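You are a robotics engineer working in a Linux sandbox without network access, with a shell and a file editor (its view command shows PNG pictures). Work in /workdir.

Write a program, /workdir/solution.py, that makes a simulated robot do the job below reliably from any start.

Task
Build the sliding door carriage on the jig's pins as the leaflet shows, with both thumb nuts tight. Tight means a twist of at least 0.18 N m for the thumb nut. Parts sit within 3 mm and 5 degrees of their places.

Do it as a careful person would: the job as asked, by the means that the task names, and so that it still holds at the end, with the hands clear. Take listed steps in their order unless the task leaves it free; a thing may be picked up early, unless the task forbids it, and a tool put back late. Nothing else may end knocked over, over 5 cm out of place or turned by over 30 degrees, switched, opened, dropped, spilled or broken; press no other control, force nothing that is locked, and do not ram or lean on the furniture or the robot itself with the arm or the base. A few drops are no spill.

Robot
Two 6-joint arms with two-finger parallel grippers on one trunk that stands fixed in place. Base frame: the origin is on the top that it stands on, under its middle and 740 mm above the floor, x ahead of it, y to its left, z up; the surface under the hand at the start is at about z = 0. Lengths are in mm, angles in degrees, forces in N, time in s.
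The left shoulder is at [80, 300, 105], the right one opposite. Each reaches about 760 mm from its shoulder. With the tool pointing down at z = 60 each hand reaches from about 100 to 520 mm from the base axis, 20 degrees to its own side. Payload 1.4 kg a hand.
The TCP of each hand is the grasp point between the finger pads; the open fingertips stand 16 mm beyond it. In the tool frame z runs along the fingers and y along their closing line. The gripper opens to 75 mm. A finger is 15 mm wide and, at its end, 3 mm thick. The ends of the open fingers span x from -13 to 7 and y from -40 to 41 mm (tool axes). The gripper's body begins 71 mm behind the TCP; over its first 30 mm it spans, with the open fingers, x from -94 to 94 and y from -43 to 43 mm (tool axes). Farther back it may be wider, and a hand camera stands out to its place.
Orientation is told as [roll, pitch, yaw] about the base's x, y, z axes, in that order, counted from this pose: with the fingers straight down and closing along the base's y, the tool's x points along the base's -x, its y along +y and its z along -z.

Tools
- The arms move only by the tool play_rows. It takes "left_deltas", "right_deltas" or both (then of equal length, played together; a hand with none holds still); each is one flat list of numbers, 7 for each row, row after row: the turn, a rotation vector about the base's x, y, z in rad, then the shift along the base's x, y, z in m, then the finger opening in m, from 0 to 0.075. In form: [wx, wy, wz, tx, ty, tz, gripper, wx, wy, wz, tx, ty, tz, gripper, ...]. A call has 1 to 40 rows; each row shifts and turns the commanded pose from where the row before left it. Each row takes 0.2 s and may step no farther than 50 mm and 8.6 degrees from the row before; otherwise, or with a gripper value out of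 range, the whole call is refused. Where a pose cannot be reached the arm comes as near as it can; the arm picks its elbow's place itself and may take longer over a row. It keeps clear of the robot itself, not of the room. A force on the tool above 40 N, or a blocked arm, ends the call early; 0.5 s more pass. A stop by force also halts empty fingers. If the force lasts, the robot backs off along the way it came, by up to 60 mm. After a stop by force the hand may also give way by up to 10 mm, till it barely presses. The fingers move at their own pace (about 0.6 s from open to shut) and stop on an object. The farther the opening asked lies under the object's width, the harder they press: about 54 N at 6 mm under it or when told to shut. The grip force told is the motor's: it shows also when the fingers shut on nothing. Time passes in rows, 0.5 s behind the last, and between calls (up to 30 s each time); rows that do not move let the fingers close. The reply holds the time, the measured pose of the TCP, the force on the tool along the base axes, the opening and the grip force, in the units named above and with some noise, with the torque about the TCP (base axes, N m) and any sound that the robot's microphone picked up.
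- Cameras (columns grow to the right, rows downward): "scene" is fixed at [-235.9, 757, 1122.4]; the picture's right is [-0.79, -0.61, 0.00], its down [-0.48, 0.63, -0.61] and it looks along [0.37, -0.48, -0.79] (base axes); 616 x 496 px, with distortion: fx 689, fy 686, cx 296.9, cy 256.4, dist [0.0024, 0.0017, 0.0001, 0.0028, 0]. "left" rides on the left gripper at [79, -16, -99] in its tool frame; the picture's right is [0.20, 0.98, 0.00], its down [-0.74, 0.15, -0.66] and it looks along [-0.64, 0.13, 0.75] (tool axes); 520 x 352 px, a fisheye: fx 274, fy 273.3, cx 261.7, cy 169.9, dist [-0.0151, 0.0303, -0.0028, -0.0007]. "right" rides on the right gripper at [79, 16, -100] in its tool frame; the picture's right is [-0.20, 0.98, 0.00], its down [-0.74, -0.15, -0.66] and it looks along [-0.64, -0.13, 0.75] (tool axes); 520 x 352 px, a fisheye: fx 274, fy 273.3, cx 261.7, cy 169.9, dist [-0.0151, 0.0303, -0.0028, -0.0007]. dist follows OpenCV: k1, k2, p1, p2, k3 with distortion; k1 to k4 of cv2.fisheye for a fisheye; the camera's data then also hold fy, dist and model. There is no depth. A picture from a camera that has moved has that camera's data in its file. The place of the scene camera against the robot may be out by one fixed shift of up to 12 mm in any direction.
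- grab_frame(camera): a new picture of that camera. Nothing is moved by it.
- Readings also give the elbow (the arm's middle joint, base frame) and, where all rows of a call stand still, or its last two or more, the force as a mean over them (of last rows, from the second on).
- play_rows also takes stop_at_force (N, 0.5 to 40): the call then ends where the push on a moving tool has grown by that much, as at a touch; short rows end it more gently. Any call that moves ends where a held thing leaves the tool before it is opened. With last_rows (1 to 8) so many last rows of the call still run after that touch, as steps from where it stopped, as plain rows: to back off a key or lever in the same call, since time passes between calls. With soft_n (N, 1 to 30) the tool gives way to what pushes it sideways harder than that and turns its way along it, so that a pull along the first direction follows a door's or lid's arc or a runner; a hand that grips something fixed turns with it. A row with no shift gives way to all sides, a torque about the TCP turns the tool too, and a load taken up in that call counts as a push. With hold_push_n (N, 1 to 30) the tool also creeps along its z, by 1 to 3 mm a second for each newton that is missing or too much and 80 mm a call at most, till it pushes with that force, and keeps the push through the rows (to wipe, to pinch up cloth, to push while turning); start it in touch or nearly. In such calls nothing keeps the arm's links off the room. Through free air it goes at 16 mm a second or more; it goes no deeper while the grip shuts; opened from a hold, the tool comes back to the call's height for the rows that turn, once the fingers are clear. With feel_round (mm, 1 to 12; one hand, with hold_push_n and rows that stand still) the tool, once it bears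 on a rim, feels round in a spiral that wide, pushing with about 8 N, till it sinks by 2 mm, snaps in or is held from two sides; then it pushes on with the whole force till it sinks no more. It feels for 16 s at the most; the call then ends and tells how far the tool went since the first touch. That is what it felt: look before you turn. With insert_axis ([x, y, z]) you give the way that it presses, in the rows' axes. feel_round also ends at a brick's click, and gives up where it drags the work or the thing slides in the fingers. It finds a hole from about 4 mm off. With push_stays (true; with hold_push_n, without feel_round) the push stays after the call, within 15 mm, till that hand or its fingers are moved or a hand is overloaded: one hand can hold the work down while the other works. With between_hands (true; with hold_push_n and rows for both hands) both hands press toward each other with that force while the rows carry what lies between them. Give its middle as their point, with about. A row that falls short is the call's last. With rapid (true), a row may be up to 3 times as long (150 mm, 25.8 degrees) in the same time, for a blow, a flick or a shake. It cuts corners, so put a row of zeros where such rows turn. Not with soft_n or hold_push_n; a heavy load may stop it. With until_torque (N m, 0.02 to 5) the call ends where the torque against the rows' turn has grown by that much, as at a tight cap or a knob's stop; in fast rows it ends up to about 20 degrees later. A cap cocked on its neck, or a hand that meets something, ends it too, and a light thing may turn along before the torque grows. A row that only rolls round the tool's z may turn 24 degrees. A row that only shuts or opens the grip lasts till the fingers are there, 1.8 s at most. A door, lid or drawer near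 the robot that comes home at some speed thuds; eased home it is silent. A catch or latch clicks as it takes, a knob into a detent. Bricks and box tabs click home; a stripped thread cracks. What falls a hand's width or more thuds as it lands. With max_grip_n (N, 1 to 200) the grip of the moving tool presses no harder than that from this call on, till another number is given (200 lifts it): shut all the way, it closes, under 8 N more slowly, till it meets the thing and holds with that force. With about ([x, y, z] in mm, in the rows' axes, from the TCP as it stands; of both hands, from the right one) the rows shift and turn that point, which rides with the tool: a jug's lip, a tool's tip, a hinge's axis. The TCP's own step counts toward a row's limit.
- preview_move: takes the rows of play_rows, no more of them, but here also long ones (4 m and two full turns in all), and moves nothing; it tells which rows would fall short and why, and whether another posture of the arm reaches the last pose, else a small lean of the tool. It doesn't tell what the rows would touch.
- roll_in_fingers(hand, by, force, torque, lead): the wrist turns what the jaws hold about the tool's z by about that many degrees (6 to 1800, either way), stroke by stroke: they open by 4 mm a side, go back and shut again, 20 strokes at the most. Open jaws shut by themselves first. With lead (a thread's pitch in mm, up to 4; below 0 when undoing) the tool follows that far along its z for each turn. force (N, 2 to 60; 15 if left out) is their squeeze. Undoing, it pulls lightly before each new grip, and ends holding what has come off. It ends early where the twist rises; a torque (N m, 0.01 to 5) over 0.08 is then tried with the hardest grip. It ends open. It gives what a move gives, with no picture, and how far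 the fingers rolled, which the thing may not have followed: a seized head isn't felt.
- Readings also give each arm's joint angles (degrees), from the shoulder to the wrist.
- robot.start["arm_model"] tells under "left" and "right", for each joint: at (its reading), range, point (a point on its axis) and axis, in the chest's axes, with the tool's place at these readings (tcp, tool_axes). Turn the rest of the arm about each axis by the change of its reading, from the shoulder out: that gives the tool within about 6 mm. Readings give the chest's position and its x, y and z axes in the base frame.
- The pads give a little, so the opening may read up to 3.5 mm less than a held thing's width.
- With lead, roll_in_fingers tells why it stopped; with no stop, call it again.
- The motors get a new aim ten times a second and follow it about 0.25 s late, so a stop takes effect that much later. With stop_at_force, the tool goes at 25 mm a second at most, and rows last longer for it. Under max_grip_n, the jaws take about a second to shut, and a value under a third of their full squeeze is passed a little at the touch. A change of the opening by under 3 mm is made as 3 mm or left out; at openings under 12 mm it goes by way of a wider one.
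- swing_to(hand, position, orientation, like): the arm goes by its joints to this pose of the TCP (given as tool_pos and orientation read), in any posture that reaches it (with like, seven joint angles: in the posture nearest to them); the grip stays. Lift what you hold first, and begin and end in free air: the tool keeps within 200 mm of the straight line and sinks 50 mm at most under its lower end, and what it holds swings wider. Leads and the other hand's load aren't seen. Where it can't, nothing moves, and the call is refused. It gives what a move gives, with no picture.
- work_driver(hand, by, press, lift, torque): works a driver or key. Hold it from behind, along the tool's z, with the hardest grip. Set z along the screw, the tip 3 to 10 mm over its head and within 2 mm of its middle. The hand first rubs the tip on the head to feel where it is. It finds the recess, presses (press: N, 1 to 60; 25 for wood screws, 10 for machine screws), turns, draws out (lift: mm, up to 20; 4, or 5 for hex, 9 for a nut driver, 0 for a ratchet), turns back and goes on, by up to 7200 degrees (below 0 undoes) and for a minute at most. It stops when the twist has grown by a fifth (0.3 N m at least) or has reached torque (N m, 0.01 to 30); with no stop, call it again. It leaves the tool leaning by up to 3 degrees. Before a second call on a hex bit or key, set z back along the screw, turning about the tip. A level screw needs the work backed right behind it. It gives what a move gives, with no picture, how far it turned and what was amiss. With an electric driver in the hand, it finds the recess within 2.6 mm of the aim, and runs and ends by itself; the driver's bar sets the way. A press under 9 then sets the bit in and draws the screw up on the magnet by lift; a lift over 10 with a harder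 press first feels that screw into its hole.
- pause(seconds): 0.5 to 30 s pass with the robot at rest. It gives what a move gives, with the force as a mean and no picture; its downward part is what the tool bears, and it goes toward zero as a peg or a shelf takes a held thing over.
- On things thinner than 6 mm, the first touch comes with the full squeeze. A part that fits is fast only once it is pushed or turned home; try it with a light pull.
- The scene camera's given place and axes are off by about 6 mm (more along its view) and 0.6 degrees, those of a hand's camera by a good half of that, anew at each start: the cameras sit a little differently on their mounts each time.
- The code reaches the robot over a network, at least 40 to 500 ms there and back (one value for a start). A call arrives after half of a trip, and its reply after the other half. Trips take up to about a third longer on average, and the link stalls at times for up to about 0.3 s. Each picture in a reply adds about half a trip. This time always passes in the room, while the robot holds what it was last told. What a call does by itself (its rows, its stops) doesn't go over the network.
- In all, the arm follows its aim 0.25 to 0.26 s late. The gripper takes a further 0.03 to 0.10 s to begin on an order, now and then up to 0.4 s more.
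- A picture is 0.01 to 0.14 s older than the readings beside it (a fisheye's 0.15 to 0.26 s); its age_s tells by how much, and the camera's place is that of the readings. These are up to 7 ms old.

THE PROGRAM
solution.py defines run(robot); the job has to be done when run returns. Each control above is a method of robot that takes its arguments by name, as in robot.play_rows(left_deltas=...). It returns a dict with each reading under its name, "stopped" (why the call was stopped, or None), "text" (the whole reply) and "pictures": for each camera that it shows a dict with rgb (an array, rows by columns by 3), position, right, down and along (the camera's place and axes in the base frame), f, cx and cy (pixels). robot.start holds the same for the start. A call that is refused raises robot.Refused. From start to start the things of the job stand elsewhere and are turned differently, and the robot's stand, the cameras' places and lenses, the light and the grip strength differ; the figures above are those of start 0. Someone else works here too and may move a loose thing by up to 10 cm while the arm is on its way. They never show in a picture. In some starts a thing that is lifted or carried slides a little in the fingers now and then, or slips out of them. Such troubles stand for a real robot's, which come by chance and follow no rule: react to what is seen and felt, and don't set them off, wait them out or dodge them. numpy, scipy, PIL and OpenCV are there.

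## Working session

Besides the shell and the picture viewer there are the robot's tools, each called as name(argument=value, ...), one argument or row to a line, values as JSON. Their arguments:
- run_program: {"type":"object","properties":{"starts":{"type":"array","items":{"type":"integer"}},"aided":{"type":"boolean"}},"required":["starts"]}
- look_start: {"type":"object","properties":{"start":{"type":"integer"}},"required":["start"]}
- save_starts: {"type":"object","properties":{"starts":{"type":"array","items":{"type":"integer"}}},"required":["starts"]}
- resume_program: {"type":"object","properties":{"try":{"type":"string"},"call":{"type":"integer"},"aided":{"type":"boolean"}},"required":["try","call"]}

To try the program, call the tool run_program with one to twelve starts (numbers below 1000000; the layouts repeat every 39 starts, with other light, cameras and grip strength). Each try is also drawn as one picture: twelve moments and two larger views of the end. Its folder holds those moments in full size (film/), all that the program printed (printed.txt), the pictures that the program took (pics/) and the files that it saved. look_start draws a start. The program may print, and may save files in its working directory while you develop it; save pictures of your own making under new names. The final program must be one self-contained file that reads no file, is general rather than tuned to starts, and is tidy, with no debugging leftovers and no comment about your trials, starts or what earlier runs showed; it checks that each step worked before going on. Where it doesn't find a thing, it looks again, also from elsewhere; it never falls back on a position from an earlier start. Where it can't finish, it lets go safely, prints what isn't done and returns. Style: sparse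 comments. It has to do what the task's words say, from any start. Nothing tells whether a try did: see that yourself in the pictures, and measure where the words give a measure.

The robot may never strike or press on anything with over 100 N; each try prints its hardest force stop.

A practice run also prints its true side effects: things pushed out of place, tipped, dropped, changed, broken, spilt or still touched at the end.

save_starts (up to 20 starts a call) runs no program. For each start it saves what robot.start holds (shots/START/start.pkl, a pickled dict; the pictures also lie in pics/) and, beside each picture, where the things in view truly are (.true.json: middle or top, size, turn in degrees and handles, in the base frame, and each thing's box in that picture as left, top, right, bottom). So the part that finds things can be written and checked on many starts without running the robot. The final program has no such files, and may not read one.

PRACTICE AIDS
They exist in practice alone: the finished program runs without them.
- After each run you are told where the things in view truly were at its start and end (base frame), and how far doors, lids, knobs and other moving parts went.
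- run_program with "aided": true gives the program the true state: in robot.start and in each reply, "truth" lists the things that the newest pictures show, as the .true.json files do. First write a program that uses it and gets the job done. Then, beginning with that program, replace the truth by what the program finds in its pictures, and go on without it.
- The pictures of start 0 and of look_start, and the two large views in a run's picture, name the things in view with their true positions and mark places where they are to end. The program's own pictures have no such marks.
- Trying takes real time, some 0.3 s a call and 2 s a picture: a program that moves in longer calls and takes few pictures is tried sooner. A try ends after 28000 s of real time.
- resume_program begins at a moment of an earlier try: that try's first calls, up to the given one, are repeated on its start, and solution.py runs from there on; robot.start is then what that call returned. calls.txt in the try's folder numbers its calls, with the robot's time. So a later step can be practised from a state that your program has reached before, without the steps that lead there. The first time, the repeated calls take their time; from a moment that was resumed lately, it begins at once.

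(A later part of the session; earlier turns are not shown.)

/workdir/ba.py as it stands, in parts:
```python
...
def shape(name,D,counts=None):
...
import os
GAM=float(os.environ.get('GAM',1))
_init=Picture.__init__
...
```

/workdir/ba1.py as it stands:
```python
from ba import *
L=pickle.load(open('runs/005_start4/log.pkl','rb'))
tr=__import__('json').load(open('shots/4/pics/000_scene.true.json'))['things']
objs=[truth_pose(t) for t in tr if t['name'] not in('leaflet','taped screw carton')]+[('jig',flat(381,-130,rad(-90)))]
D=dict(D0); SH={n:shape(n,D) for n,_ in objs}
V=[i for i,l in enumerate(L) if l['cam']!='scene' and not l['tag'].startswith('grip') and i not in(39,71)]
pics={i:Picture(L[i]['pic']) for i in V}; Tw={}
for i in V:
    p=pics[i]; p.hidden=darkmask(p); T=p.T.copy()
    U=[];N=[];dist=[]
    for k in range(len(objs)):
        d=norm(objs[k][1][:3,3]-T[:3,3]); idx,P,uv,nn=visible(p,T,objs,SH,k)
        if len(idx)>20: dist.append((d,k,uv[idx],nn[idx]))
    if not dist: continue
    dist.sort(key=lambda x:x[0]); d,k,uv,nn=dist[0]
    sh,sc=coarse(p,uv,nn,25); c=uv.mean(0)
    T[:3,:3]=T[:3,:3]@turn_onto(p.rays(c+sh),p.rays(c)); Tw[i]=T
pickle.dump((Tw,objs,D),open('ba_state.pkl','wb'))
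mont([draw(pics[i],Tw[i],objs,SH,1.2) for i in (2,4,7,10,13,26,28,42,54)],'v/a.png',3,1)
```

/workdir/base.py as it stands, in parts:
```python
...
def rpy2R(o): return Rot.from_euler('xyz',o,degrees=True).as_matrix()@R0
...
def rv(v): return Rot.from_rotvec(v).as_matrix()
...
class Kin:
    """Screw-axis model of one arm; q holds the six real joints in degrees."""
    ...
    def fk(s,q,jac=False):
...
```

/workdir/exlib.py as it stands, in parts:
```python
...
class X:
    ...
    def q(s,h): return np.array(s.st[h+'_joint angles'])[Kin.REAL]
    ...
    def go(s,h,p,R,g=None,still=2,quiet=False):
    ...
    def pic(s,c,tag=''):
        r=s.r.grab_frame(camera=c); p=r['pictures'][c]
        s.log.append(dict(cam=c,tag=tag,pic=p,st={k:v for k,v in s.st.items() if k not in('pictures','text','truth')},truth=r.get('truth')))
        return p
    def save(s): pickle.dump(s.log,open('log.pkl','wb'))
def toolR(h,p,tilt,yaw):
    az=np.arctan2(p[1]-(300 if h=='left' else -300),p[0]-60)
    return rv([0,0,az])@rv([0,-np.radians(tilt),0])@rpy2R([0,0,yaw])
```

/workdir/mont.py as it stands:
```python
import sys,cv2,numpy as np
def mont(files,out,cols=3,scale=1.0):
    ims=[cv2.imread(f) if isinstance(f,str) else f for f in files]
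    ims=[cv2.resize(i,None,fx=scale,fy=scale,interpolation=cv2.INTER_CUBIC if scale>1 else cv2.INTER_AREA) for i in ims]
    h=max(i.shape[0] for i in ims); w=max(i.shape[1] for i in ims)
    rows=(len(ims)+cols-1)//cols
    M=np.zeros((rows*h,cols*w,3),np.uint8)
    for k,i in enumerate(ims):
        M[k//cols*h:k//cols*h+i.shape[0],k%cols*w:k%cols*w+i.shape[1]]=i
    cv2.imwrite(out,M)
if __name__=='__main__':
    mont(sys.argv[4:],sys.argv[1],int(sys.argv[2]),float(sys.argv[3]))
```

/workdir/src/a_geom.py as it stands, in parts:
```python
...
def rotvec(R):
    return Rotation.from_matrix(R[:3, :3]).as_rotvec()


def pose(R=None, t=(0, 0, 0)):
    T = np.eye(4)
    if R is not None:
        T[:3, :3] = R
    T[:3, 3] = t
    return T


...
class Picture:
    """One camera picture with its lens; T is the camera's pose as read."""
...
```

```bash
cd /workdir; sed -i "s/os.environ.get('GAM',1)/os.environ.get('GAM',2.2)/" ba.py; python3 ba1.py; python3 ba2.py >/dev/null; cat > err.py <<'E'
from ba import *
from base import Kin
np.set_printoptions(linewidth=200,suppress=True,precision=1)
L=pickle.load(open('runs/005_start4/log.pkl','rb')); MT=pickle.load(open('mount4.pkl','rb'))
Tw,objs,D,T0,Cov=pickle.load(open('ba_out.pkl','rb'))
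d=pickle.load(open('shots/4/start.pkl','rb'))
K={h:Kin(d['arm_model'][h],np.array(d['chest position'])) for h in('left','right')}
for i in Tw:
    h=L[i]['cam']; st=L[i]['st']; q=np.array(st[h+'_joint angles'])[Kin.REAL]
    A=Tw[i]@inv(MT[h]); B=T0[i]@inv(MT[h]); p,R,J,_,_=K[h].fk(q,True)
    e=np.r_[A[:3,3]-B[:3,3],rotvec(A[:3,:3]@B[:3,:3].T)]
    sd=np.sqrt(np.diag(Cov[i]))
    if deg(sd[:3].max())<.25 and i%2==0 or i>65 and deg(sd[:3].max())<.4: print(i,h[0],q.round(0),'dp',e[:3],'dw',deg(e[3:]),'dq',deg(np.linalg.solve(J,e)),'fk',(p-B[:3,3]))
E
python3 err.py
```

```text
0 r [ 0. 16. 79. 75. 90.  0.] dp [-1.   1.2  2.8] dw [ 2.9 -2.2  0.5] dq [-1.2 -2.3  2.3 -2.2 -3.2 -1.2] fk [-0.3 -0.  -0.4]
2 r [28. 16. 77. 72. 90.  0.] dp [-3.5  2.3  3. ] dw [ 3.2 -0.6  0.6] dq [-0.6 -2.4  2.6 -2.2 -2.8 -0.5] fk [-0.1  0.2 -0. ]
4 r [ 34.  16.  85.  69.  91. -54.] dp [-3.7  3.9  0.6] dw [3.3 0.  0.2] dq [-0.5 -2.   2.1 -2.  -2.8 -0.2] fk [-0.1  0.   0.3]
6 r [22. 33. 68. 79. 90. 41.] dp [-2.2  2.8  2.5] dw [ 3.3 -1.  -0.1] dq [-0.6 -2.6  3.6 -3.1 -2.7 -0.6] fk [-0.  -0.4  0.1]
8 r [ 32.  28.  75.  77.  90. -40.] dp [-2.7  3.2 -0.6] dw [ 3.4 -0.1 -0.4] dq [-0.6 -2.1  2.7 -2.5 -2.8 -0.2] fk [-0.2 -0.1 -0.2]
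10 r [35. 33. 66. 71. 90. -1.] dp [-3.   2.1  1.3] dw [ 3.2 -0.1  0.2] dq [-0.5 -2.6  3.8 -3.1 -2.6 -0.3] fk [-0.1 -0.   0. ]
12 r [30.  5. 84. 67. 90.  0.] dp [-4.3  2.4  3.9] dw [ 2.9 -0.6  1. ] dq [-0.5 -2.2  2.  -1.7 -2.7 -0.4] fk [ 0.1 -0.5 -0.4]
14 r [35. 14. 87. 78. 90. -0.] dp [-3.6  4.3  1. ] dw [ 3.4  0.  -0.3] dq [-0.5 -1.9  1.9 -1.9 -2.8 -0.1] fk [-0.1 -0.1 -0.1]
24 r [ 43.  -1. 115.  67.  90.  -0.] dp [-5.7  5.9  0.9] dw [ 3.2  0.6 -0.3] dq [-0.  -1.7  1.1 -1.1 -2.8  0.3] fk [-0.2 -0.1 -0.1]
26 r [ 54. -13. 125.  68.  90. -97.] dp [-8.   6.3 -0.2] dw [ 3.2  1.4 -0.4] dq [ 0.4 -1.6  0.8 -0.9 -3.   0.8] fk [-0.3  0.2 -0. ]
28 r [ 32.  -6. 120.  66.  90.  62.] dp [-4.6  6.5  3.6] dw [ 3.3 -0.1 -0. ] dq [-0.  -2.   1.2 -1.1 -2.7  0. ] fk [ 0.4  0.3 -0. ]
30 r [ 53. -22. 135.  67.  90. -92.] dp [-7.8  2.5  5.4] dw [ 2.4  1.5 -0. ] dq [ 0.  -2.  -0.5  1.5 -2.6  0. ] fk [-0.3  0.   0.1]
32 r [ 26. -15. 130.  65.  90.  59.] dp [-3.9  6.3  3.5] dw [ 3.4 -0.6  0. ] dq [-0.3 -2.3  1.1 -0.9 -2.8 -0.3] fk [-0.4 -0.1 -0.1]
34 r [ -1. -16. 121.  70.  90.   0.] dp [-0.7  3.   2.5] dw [ 2.9 -2.3  0.2] dq [-1.5 -2.3  0.9 -0.8 -3.  -1.5] fk [ 0.2 -0.2  0.1]
36 r [-11. -11. 133.  58.  90.  44.] dp [4.1 2.4 6.8] dw [ 3.4  2.1 -1.1] dq [-1.6  3.1 -3.4  3.  -2.9 -0.6] fk [-0.1  0.2 -0.3]
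38 r [  0. -16. 136.  60.  90.   4.] dp [0.  3.7 2.5] dw [ 2.2 -1.3 -0.3] dq [-0.8 -1.6  0.3 -0.  -2.2 -0.6] fk [-0.2 -0.1 -0.1]
44 r [-36.  33.  78.  68.  90. -50.] dp [-0.7 -3.7  2.6] dw [-2.9 -1.6 -0.6] dq [ 0.  -2.6  3.4 -3.8  1.4  0.7] fk [ 0.1  0.  -0. ]
46 r [-4. 33. 63. 79. 90. -0.] dp [-0.5 -2.   2.2] dw [ 2.9 -2.3  0. ] dq [-1.5 -2.5  3.3 -2.9 -3.2 -1.3] fk [-0.  -0.   0.2]
48 r [-9. 34. 80. 67. 90. 50.] dp [ 0.3 -1.1  3.6] dw [ 2.7 -2.7  0.1] dq [-1.4 -2.2  2.8 -2.9 -3.1 -1.5] fk [-0.  -0.3  0.2]
50 r [  1.  33.  79.  68.  90. -49.] dp [-0.6  0.2  1.9] dw [ 0.2 -1.2 -0.8] dq [-0.1 -1.3  1.5 -1.3 -0.2  0.7] fk [-0.2 -0.1 -0.1]
54 r [-28.  45.  58.  67.  89.  63.] dp [-0.7 -4.9  5.8] dw [ 2.3 -3.   0.4] dq [-1.8 -1.4  1.9 -2.  -3.8 -1.6] fk [-0.2 -0.3 -0.5]
58 r [ -17.   36.   73.   61.   91. -105.] dp [-0.5 -4.6  2.4] dw [ 2.6 -3.   0.2] dq [-1.8 -2.1  2.7 -2.7 -3.6 -1.4] fk [-0.6 -0.1 -0.6]
60 r [13. 15. 86. 58. 89. 18.] dp [-2.3  0.2  4.4] dw [ 2.7 -1.5  0.8] dq [-1.  -2.4  2.6 -2.2 -2.8 -0.9] fk [ 0.2 -0.1  0. ]
64 r [36. 26. 68. 57. 88. 28.] dp [-3.7  0.9  4.3] dw [ 2.3 -0.4  1.1] dq [-0.4 -2.3  3.1 -2.5 -2.1 -0.5] fk [ 0.  -0.2 -0. ]
67 l [  0. -10. 131.  59.  90.   0.] dp [ 1.7 -1.5  0.9] dw [-1.7 -0.3  3.7] dq [-1.6  0.  -0.3 -0.  -1.7  2.1] fk [-0.1  0.2  0.1]
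68 l [ 10. -13. 134.  58.  90. -44.] dp [-2.1 -0.9  1.6] dw [-0.5 -0.5  3.8] dq [-0.6 -0.7 -0.   0.1 -0.4  3.2] fk [0.2 0.1 0.1]
70 l [  2. -18. 138.  61.  90. -27.] dp [ 0.2 -2.2  0.2] dw [-1.7 -0.3  3.2] dq [-1.6 -0.1 -0.2 -0.1 -1.7  1.7] fk [ 0.1  0.3 -0. ]
72 l [44. 20. 82. 72. 90.  0.] dp [ 2.2 -2.8  1.9] dw [1.6 4.3 0.7] dq [-0.8  5.  -6.9  6.1 -1.8  0.1] fk [-0.4 -0.  -0.2]
73 l [44. 28. 87. 65. 90.  0.] dp [-1.6 -0.5  2.6] dw [2.1 3.9 0.5] dq [-0.3  3.8 -5.6  6.  -1.1  0.2] fk [-0.3  0.4  0.2]
74 l [ 49.  24.  94.  62.  90. -49.] dp [6.5 1.8 1.2] dw [2.7 0.7 0. ] dq [-0.4  3.  -4.1  3.7  1.2 -0.4] fk [-0.5  0.1 -0.3]
75 l [  51.   15.  105.   60.   90. -103.] dp [ 1.1  4.1 -0.4] dw [ 1.4  5.1 -1.7] dq [-2.2  2.8 -4.2  5.7 -3.1 -4. ] fk [-0.6 -0.2 -0.3]
76 l [39. 24. 94. 63. 90. 49.] dp [ 2.4  1.2 -2.3] dw [-1.1  2.1 -0.9] dq [-1.3  1.4 -1.1  0.6 -2.1 -2.2] fk [ 0.2  0.1 -0. ]
77 l [ 37.  16. 104.  60.  90. 103.] dp [ 1.5  0.2 -0.9] dw [3.1 1.4 3.4] dq [ 0.7  2.2 -3.1  3.8  1.6  4.1] fk [0.3 0.1 0.2]
78 l [43. 29. 66. 65. 90.  0.] dp [-4.   2.6 -0. ] dw [-1.1  0.9  3. ] dq [-0.4 -1.4  2.2 -0.9 -0.5  2.9] fk [-0.  -0.1  0.3]
79 l [39. 37. 65. 54. 90. -0.] dp [-3.4  1.9 -0.4] dw [-1.5  1.6  2.5] dq [-0.5 -0.7  1.2 -0.2 -1.1  2.6] fk [-0.4 -0.1  0. ]
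80 l [39. 46. 54. 60. 90. -0.] dp [-1.7 -1.1 -2. ] dw [1.1 2.3 1.3] dq [ 0.1  3.3 -5.8  4.9 -0.   1.5] fk [0.2 0.5 0. ]
81 l [34. 42. 63. 56. 88. 56.] dp [-0.9  1.3  1.1] dw [-1.4  0.8  2.6] dq [-0.5 -1.1  1.8 -0.9 -0.8  2.5] fk [-0.   0.3  0.2]
```

```bash
cd /workdir; cat > err2.py <<'E'
from ba import *
from base import Kin
np.set_printoptions(linewidth=200,suppress=True,precision=2)
L=pickle.load(open('runs/005_start4/log.pkl','rb')); MT=pickle.load(open('mount4.pkl','rb'))
Tw,objs,D,T0,Cov=pickle.load(open('ba_out.pkl','rb'))
d=pickle.load(open('shots/4/start.pkl','rb'))
h='right'; K=Kin(d['arm_model'][h],np.array(d['chest position']))
def skew(v): return np.array([[0,-v[2],v[1]],[v[2],0,-v[0]],[-v[1],v[0],0]])
rows=[]
for i in Tw:
    if L[i]['cam']!=h: continue
    st=L[i]['st']; q=np.array(st[h+'_joint angles'])[Kin.REAL]
    A=Tw[i]@inv(MT[h]); B=T0[i]@inv(MT[h]); p,R,J,P,Ax=K.fk(q,True)
    e=np.r_[A[:3,3]-B[:3,3],rotvec(A[:3,:3]@B[:3,:3].T)]
    if deg(np.sqrt(np.diag(Cov[i]))[:3].max())>.2 or i in(36,38,44,50,30,54,58,64): continue
    Z=np.zeros((3,3));I=np.eye(3); Ra=rot(EZ*rad(q[0]))
    tq=-(np.cross(P[4]-P,-EZ)*Ax).sum(1)/400
    F=dict(j=J*rad(2),base=np.block([[I*3,-skew(p-P[0])*rad(1)],[Z,I*rad(1)]]),tool=np.block([[R*2,Z],[Z,R*rad(1)]]),arm=np.block([[Ra*3,Z],[Z,Ra*rad(2)]]),world=np.block([[I*3,Z],[Z,I*rad(2)]]),grav=(J*tq*rad(1))[:,1:3],scale=(J*rad(q-K.q0)*.01))
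    rows.append((i,e,F))
print(len(rows))
sd=np.r_[1,1,1,rad([.2,.2,.2])]
for m in (['j'],['arm'],['j','base'],['j','world'],['arm','world'],['j','tool'],['j','grav'],['j','scale'],['j','base','tool'],['j','world','arm','tool'],['j','base','tool','grav','scale','arm','world']):
    A=np.array([np.hstack([F[k] for k in m])/sd[:,None] for _,_,F in rows]); y=np.array([e/sd for _,e,_ in rows]); R=[]
    for k in range(len(rows)):
        a=np.delete(A,k,0).reshape(-1,A.shape[2]); b=np.delete(y,k,0).ravel(); x=np.linalg.solve(a.T@a+np.eye(a.shape[1]),a.T@b); R.append((y[k]-A[k]@x)*sd)
    R=np.array(R); print(m,np.sqrt((R[:,:3]**2).mean(0)),deg(np.sqrt((R[:,3:]**2).mean(0))), x if len(x)<13 else '')
E
python3 err2.py
```

```text
38
['j'] [2.49 2.91 2.72] [0.36 0.76 0.15] [-0.47 -0.82  0.71 -0.79 -1.46 -0.38]
['arm'] [2.17 4.   1.92] [0.4  0.75 0.41] [-0.09  1.07  0.85  1.39 -0.98  0.03]
['j', 'base'] [1.14 1.59 1.09] [0.37 0.73 0.15] [-0.38  0.   -0.3  -0.58 -1.54 -0.38 -2.59 -0.91 -0.34 -0.17 -0.24 -0.19]
['j', 'world'] [1.14 1.56 0.99] [0.37 0.72 0.15] [-0.52 -0.08 -0.34 -0.46 -1.64 -0.34 -2.44 -0.85 -0.41 -0.19 -0.17  0.07]
['arm', 'world'] [1.26 2.21 1.92] [0.41 0.73 0.41] [ 2.52  1.09  0.42  1.63 -0.95  0.01 -2.74 -0.91  0.42 -0.24 -0.11  0.01]
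['j', 'tool'] [2.5  2.98 2.32] [0.4  0.76 0.15] [-0.54 -0.7   1.04 -1.25 -1.52 -0.32  0.68  0.33 -2.15  0.21 -0.06 -0.28]
['j', 'grav'] [2.34 2.96 2.22] [0.38 0.81 0.15] [-0.47 -1.12  0.26 -0.8  -1.46 -0.38 -0.59 -1.3 ]
['j', 'scale'] [1.78 2.09 2.19] [0.38 0.82 0.33] [-0.53 -0.85  0.81 -0.85 -1.45 -0.34  1.03  0.19 -0.54 -0.61 -0.51 -0.23]
['j', 'base', 'tool'] [1.18 1.57 1.01] [0.41 0.73 0.15] 
['j', 'world', 'arm', 'tool'] [1.19 1.53 0.9 ] [0.42 0.72 0.15] 
['j', 'base', 'tool', 'grav', 'scale', 'arm', 'world'] [1.18 1.52 0.88] [0.42 0.73 0.13] 
```

```bash
cd /workdir; cat >> err2.py <<'E'
m=['j','world']
A=np.array([np.hstack([F[k] for k in m])/sd[:,None] for _,_,F in rows]); y=np.array([e/sd for _,e,_ in rows])
a=A.reshape(-1,12); x=np.linalg.solve(a.T@a+np.eye(12),a.T@y.ravel())
for (i,e,F),Ak,yk in zip(rows,A,y):
    r=(yk-Ak@x)*sd; q=np.array(L[i]['st'][h+'_joint angles'])[Kin.REAL]; qp=np.array(L[i-1]['st'][h+'_joint angles'])[Kin.REAL]
    print(i,r[:3],deg(r[3:]),'dq',np.linalg.solve(F['j'],r)*2,'move',(q-qp).round(0),deg(np.sqrt(np.diag(Cov[i]))[:3]).max().round(2))
E
python3 err2.py | tail -38
```

```text
0 [0.07 0.91 0.38] [ 0.21 -0.07  0.16] dq [ 0.05 -0.05 -0.03 -0.   -0.22 -0.07] move [ 38.  22. -26.   3.  -0.  -0.] 0.09
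1 [-0.11  0.28  0.03] [ 0.04  0.   -0.05] dq [ 0.03 -0.01  0.01 -0.   -0.02  0.08] move [16. -2.  0. -4. -0. -1.] 0.14
2 [-0.34 -0.18 -0.24] [ 0.12 -0.12 -0.02] dq [-0.02 -0.27  0.42 -0.31 -0.05  0.01] move [12.  2. -3.  1.  0.  1.] 0.13
3 [-0.55  1.86 -0.34] [-0.3   0.13  0.04] dq [ 0.43  0.26 -0.31  0.27  0.32  0.32] move [-6. -4.  7. -2. -1. 53.] 0.1
4 [-0.35  0.56 -0.5 ] [ 0.14  0.07 -0.13] dq [ 0.03  0.    0.09 -0.11 -0.12  0.19] move [  12.    3.    1.    0.    2. -107.] 0.07
5 [-0.08  0.8  -1.11] [ 0.1  -0.09  0.22] dq [ 0.11 -0.08  0.37 -0.41 -0.05 -0.11] move [ -7.  19. -20.  11.  -1.  53.] 0.09
6 [-0.3   0.71 -0.9 ] [-0.01 -0.24  0.18] dq [ 0.16 -0.23  0.52 -0.51  0.1  -0.02] move [-5. -2.  4. -1. -0. 41.] 0.07
7 [-0.61  1.   -0.25] [0.02 0.04 0.17] dq [ 0.16  0.    0.06 -0.03 -0.03 -0.01] move [ -2. -10.  14.  -4.   0.  52.] 0.05
8 [ 0.5   0.07 -0.71] [ 0.11 -0.06 -0.22] dq [-0.07  0.02  0.1  -0.24 -0.06  0.14] move [  12.    4.   -7.    2.   -0. -133.] 0.06
9 [-2.25 -7.9   1.18] [ 0.04 -1.88 -0.06] dq [-0.34 -2.91  3.84 -2.49  1.05 -0.27] move [  3.  -8.  13.  -4.   0. -53.] 0.09
10 [-0.12 -0.38 -1.38] [ 0.01 -0.18 -0.13] dq [ 0.   -0.29  0.78 -0.63  0.12  0.11] move [  0.  14. -22.  -2.   0.  92.] 0.07
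11 [ 0.4   0.36 -0.63] [-0.   -0.02  0.04] dq [ 0.04  0.11 -0.03 -0.1   0.01 -0.  ] move [-20.   0.   5.   4.   0.   1.] 0.07
12 [-0.49 -0.21 -0.25] [ 0.07 -0.03 -0.12] dq [-0.   -0.19  0.28 -0.15  0.01  0.12] move [ 14. -29.  14.  -8.  -0.  -0.] 0.19
14 [ 0.45  0.12 -0.35] [ 0.13 -0.06 -0.15] dq [-0.08 -0.02  0.09 -0.19 -0.07  0.07] move [ 8.  9. 10. 14.  0. -0.] 0.07
15 [-0.17 -0.3  -1.28] [-0.16 -0.01 -0.08] dq [ 0.04 -0.    0.27 -0.17  0.15  0.1 ] move [ 7.  2. -1. -9. -2. 54.] 0.06
23 [-0.22  0.91  0.09] [ 0.07 -0.04 -0.  ] dq [ 0.16  0.03 -0.06 -0.04 -0.02  0.16] move [  0. -17.  19.   8.   2. -53.] 0.05
24 [-0.31 -0.19 -0.03] [-0.01  0.04 -0.13] dq [-0.02 -0.04  0.06  0.02 -0.02  0.11] move [  0.  -0.  10. -10.   0.  -0.] 0.04
25 [-0.25 -0.23 -0.33] [ 0.16 -0.07 -0.08] dq [-0.03 -0.21  0.24 -0.2  -0.04  0.05] move [  8.  -2.   3.  -0.   0. -42.] 0.05
26 [-0.17 -0.18 -0.09] [ 0.19  0.14 -0.18] dq [-0.16 -0.1   0.06 -0.04 -0.22  0.02] move [  3. -10.   8.   1.   0. -55.] 0.09
27 [-1.03  0.3  -0.22] [ 0.   -0.04  0.18] dq [ 0.23 -0.15  0.18 -0.07  0.02  0.05] move [-17.  10.  -8.  -1.  -0. 130.] 0.05
28 [-0.73  0.57 -0.3 ] [ 0.02 -0.08  0.16] dq [ 0.24 -0.11  0.15 -0.12  0.03  0.08] move [-4. -3.  2.  0.  0. 28.] 0.04
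29 [ 4.58 -0.12 -0.02] [0.46 3.61 0.02] dq [-2.49  3.68 -2.48  1.63 -2.27 -2.51] move [-1. -7.  6.  2.  0. 38.] 0.13
31 [3.51 1.15 3.57] [-0.25 -0.32 -0.17] dq [-0.24  0.52 -1.26  0.76  0.4  -0.06] move [  3.  19. -14.  -5.  -0.  -6.] 0.13
32 [-0.77  0.04 -0.11] [ 0.12 -0.14  0.23] dq [ 0.1  -0.29  0.23 -0.11 -0.05 -0.14] move [-29. -12.   9.   3.   0. 158.] 0.05
33 [-0.08 -0.79 -0.96] [ 0.02 -0.07 -0.14] dq [-0.11 -0.15  0.37 -0.29  0.02  0.03] move [ 11.  18. -16.  -2.  -0.   5.] 0.04
34 [-0.27 -0.08  0.99] [ 0.06 -0.14  0.16] dq [-0.05 -0.2  -0.09  0.15 -0.08 -0.21] move [-38. -19.   7.   7.  -0. -64.] 0.05
35 [-0.21  0.7   1.94] [-1.06  0.87  0.02] dq [ 1.01  0.67 -0.87  1.04  1.1   0.98] move [ -1.   6.  10. -12.  -0.  -1.] 0.06
37 [-0.22 -0.09  1.93] [ 0.11 -0.49  0.27] dq [-0.29 -0.59 -0.04  0.19 -0.24 -0.56] move [ -4. -10.   7.   4.   0.  51.] 0.13
41 [0.68 0.5  0.12] [ 0.01 -0.22  0.01] dq [ 0.05 -0.13  0.16 -0.19 -0.15  0.05] move [-0.  7.  4. -6. -0. -0.] 0.17
45 [-0.28 -0.68 -0.01] [ 0.47 -0.37 -0.22] dq [-0.37  0.01 -0.11  0.06 -0.6  -0.16] move [  1.  -7.  13.  -5.   0. -54.] 0.12
46 [ 0.41 -0.95  0.19] [ 0.24 -0.05 -0.04] dq [-0.23  0.11 -0.21  0.08 -0.26 -0.17] move [ 31.   7. -28.  15.   0. 103.] 0.09
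49 [-0.15  0.83  0.74] [0.24 0.05 0.2 ] dq [ 0.01  0.02 -0.17  0.23 -0.23 -0.19] move [-1. -9. 12. -4.  0. 54.] 0.07
51 [-0.02 -0.65  0.41] [ 0.44 -0.07 -0.06] dq [-0.29 -0.12  0.01  0.02 -0.44 -0.23] move [  2.  -8.  13.  -5.   0. -55.] 0.1
53 [0.12 0.79 0.14] [ 0.17 -0.07  0.22] dq [ 0.03 -0.06  0.07 -0.01 -0.22 -0.14] move [-0.  7. -2. -0. -0.  0.] 0.19
55 [ 0.08  1.66 -1.57] [-1.35  0.22  0.12] dq [ 0.66 -0.59  1.16 -1.02  1.37  0.31] move [-0. -9. 15. -6.  0. 42.] 0.14
57 [-0.21 -0.51  0.18] [-0.55 -0.07 -0.12] dq [ 0.11 -0.28  0.56 -0.5   0.53  0.14] move [  4.  -1.   5.   2.   1. -45.] 0.13
60 [-0.64 -0.65 -0.32] [-0.05 -0.08 -0.12] dq [-0.04 -0.25  0.4  -0.22  0.09  0.05] move [27. -7. 14. -8. -1. 18.] 0.1
61 [-0.67 -0.32 -0.14] [-0.03 -0.08 -0.19] dq [ 0.01 -0.26  0.38 -0.19  0.12  0.16] move [ 0.  0. -8.  3.  0. -4.] 0.18
```

```bash
cd /workdir
python3 - <<'E'
from ba import *
from base import Kin
np.set_printoptions(linewidth=200,suppress=True,precision=2)
L=pickle.load(open('runs/005_start4/log.pkl','rb'))
for i in [0,2,5,6,7,8,9,15,16,17,18,19,20,21,22,24,26,28,35,37,41,45,48,51,60]:
    st=L[i]['st'];h='right'; Tt=pose(rpy2R(st[h+'_orientation']),st[h+'_tool_pos']); p=Picture(L[i]['pic']); M=inv(Tt)@p.T
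    if i==0: M0=M
    print(i,np.array(st[h+'_joint angles'])[Kin.REAL].round(0),M[:3,3],deg(rotvec(M@inv(M0))),Tt[:3,:3]@(M[:3,3]-[79,16.4,-99.2]),st[h+'_tool_pos'],p.T[:3,3])
E
```

```text
0 [ 0. 16. 79. 75. 90.  0.] [ 78.87  17.16 -98.77] [0. 0. 0.] [ 0.2   0.76 -0.41] [399.9, -299.6, 150.5] [ 305.7 -282.1  234.7]
2 [28. 16. 77. 72. 90.  0.] [ 78.22  17.53 -98.79] [ 0.06 -0.01  0.05] [ 0.23  1.4  -0.19] [378.9, -129.0, 163.0] [ 281.  -161.4  237.5]
5 [27. 35. 65. 80. 90. -1.] [ 78.66  17.16 -99.  ] [0.01 0.   0.01] [-0.05  0.83 -0.2 ] [398.5, -128.6, 98.7] [ 320.8 -149.7  197.7]
6 [22. 33. 68. 79. 90. 41.] [ 78.79  17.4  -98.94] [0.11 0.01 0.04] [ 0.52  0.88 -0.26] [400.6, -129.8, 97.6] [332.5 -88.3 197.3]
7 [20. 23. 82. 75. 90. 93.] [ 79.88  16.87 -99.  ] [ 0.16 -0.04  0.08] [ 0.19  0.98 -0.2 ] [400.6, -130.3, 99.8] [393.8 -48.7 198.6]
8 [ 32.  28.  75.  77.  90. -40.] [ 77.86  16.18 -98.99] [-0.05 -0.05  0.05] [ 0.57  1.02 -0.21] [379.6, -131.2, 102.5] [ 340.3 -200.6  201.3]
9 [ 35.  19.  88.  73.  90. -93.] [ 78.61  15.34 -98.96] [-0.01 -0.16  0.08] [ 0.6   0.96 -0.25] [379.9, -129.2, 98.2] [ 416.9 -199.9  197.4]
15 [42. 16. 86. 69. 88. 54.] [ 78.99  17.37 -99.08] [0.06 0.01 0.04] [0.21 0.96 0.02] [298.4, -31.3, 127.7] [214.6 -11.2 222.2]
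16 [42. 16. 86. 69. 88. 54.] [ 79.04  17.18 -98.9 ] [0.09 0.03 0.05] [ 0.14  0.81 -0.18] [299.2, -30.4, 127.9] [214.9 -10.9 221.9]
17 [42. 16. 86. 69. 88. 54.] [ 78.94  17.2  -98.88] [0.09 0.03 0.03] [ 0.24  0.81 -0.18] [299.1, -30.3, 127.9] [214.9 -10.8 221.9]
18 [42. 16. 86. 69. 88. 54.] [ 78.97  17.28 -98.77] [0.09 0.02 0.02] [ 0.24  0.91 -0.28] [299.1, -30.3, 128.0] [214.9 -10.7 221.9]
19 [42. 16. 86. 69. 88. 54.] [ 78.95  17.33 -98.76] [0.09 0.01 0.11] [ 0.27  0.95 -0.28] [299.1, -30.2, 128.0] [214.9 -10.7 221.9]
20 [42. 16. 86. 69. 88. 54.] [ 78.94  17.35 -98.86] [0.08 0.   0.1 ] [ 0.27  0.95 -0.18] [299.1, -30.1, 128.0] [214.9 -10.6 222. ]
21 [42. 16. 86. 69. 88. 54.] [ 79.02  17.22 -98.79] [ 0.07 -0.    0.1 ] [ 0.17  0.85 -0.28] [299.1, -30.0, 128.1] [214.8 -10.6 222. ]
22 [42. 16. 86. 69. 88. 54.] [ 79.04  17.31 -98.77] [ 0.06 -0.01  0.08] [ 0.17  0.95 -0.28] [299.1, -30.0, 128.1] [214.8 -10.5 222. ]
24 [ 43.  -1. 115.  67.  90.  -0.] [ 77.9   16.92 -98.87] [0.06 0.03 0.05] [ 0.45  1.13 -0.33] [220.8, -152.1, 86.5] [ 151.9 -192.6  185.2]
26 [ 54. -13. 125.  68.  90. -97.] [ 78.81  15.3  -98.81] [ 0.01 -0.21  0.06] [ 0.38  1.05 -0.39] [222.7, -151.3, 85.0] [ 283.3 -203.6  184. ]
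28 [ 32.  -6. 120.  66.  90.  62.] [ 79.05  17.77 -98.79] [ 0.1  -0.04  0.06] [ 0.62  1.22 -0.4 ] [224.9, -149.3, 86.0] [163.9 -96.  184.8]
35 [ -2.  -9. 130.  58.  90.  -1.] [ 78.64  17.62 -99.01] [ 0.07 -0.02  0.08] [ 0.38  1.21 -0.18] [236.6, -305.2, 49.3] [ 157.1 -286.4  147.4]
37 [-15. -22. 140.  62.  90.  96.] [ 79.97  16.29 -98.97] [ 0.12 -0.09  0.05] [ 0.24  0.95 -0.23] [237.9, -302.2, 49.0] [ 281.2 -233.5  148.3]
41 [-41.  38.  71.  71.  90.   0.] [ 79.64  17.47 -98.99] [ 0.11 -0.03  0.11] [ 0.22  1.23 -0.21] [357.5, -554.3, 49.7] [ 307.9 -489.   148.3]
45 [ -34.   26.   91.   64.   90. -104.] [ 77.86  16.49 -98.78] [ 0.03 -0.12  0.1 ] [ 0.31  1.1  -0.42] [357.1, -555.1, 43.5] [ 315.4 -623.   142.2]
48 [-9. 34. 80. 67. 90. 50.] [ 79.72  17.33 -98.93] [0.18 0.   0.02] [ 0.41  1.11 -0.26] [445.3, -322.7, 41.9] [ 418.9 -246.9  141.9]
51 [   3.   25.   92.   63.   90. -104.] [ 77.88  15.76 -99.13] [ 0.03 -0.11  0.09] [ 0.29  1.25 -0.08] [447.9, -324.5, 45.1] [ 456.1 -403.2  144.5]
60 [13. 15. 86. 58. 89. 18.] [ 78.93  17.44 -98.64] [0.11 0.02 0.08] [ 0.32  1.07 -0.39] [431.9, -201.0, 131.0] [ 325.7 -184.7  199.7]
```

```bash
cd /workdir; cat > ex3.py <<'E'
def run(robot):
    x=X(robot)
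    lf=[t for t in x.truth if t['name']=='leaflet'][0]; c=np.array(lf['centre'][:2]+[0.]); Rl=rv([0,0,np.radians(lf['yaw'])])
    def free(p,R):
        P=p+np.array([(0,0,16),(-94,0,-71),(-44,60,-71),(-44,-60,-71),(0,60,-60),(0,-60,-60),(94,0,-90),(-130,0,-160)])@R.T
        Q=(P-c)@Rl
        d=np.maximum.reduce([np.abs(Q[:,0])-210,(-96-Q[:,1])*.81+Q[:,2]*.59,Q[:,1]-100])
        return d.min()>40
    def at(h,az,r,z,t=0,yaw=0):
        sg=1 if h=='left' else -1; a=np.radians(az)*sg
        p=np.array([60+r*np.cos(a),sg*300+r*np.sin(a),z]); return p,toolR(h,p,t,yaw)
    def tr(h,p,R,g=None):
        if not free(p,R): print('blocked',h,p); return False
        return x.go(h,p,R,g,still=1,quiet=True)
    def sweep(h,az0,az1,r):
        return all(free(*at(h,a,r,140)) for a in np.linspace(az0,az1,12))
    cur={}
    for h in('left','right'):
        sg=1 if h=='left' else -1
        az=-x.q(h)[0]*sg*sg*(1 if h=='left' else -1)*(1 if h=='left' else 1)
        p=x.pose(h)[0]; az=np.degrees(np.arctan2(p[1]-sg*300,p[0]-60))*sg
        tr(h,*at(h,az,170,140),g=2); cur[h]=az
        if sweep(h,az,80,170): tr(h,*at(h,80,170,140)); cur[h]=80
        else: tr(h,*at(h,-50,170,140)); cur[h]=-50
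    x.pic('scene')
    jig=c+Rl@[41,-228,0]
    for h in('left','right'):
        sg=1 if h=='left' else -1; park=cur[h]
        for az in (80,40,0,-30,-60):
            if sweep(h,cur[h],az,170) and tr(h,*at(h,az,170,145)): cur[h]=az; x.pic(h,'ring')
        d=jig-[60,sg*300,0]; az=np.degrees(np.arctan2(d[1],d[0]))*sg; r=min(np.hypot(d[0],d[1]),500)
        if az>-75 and sweep(h,cur[h],az,170):
            tr(h,*at(h,az,170,145)); cur[h]=az
            for dr,z,t,yaw in((-60,140,12,0),(-10,115,15 if r<450 else 25,45),(-10,115,15 if r<450 else 25,-45)):
                if tr(h,*at(h,az,r+dr,z,t,yaw)): x.pic(h,'jig')
            tr(h,*at(h,az,170,145))
        if h=='left': tr(h,*at(h,park,170,140))
    x.pic('scene')
    x.save()
E
cat base.py exlib.py ex3.py > solution.py
```

```text
(no output)
```

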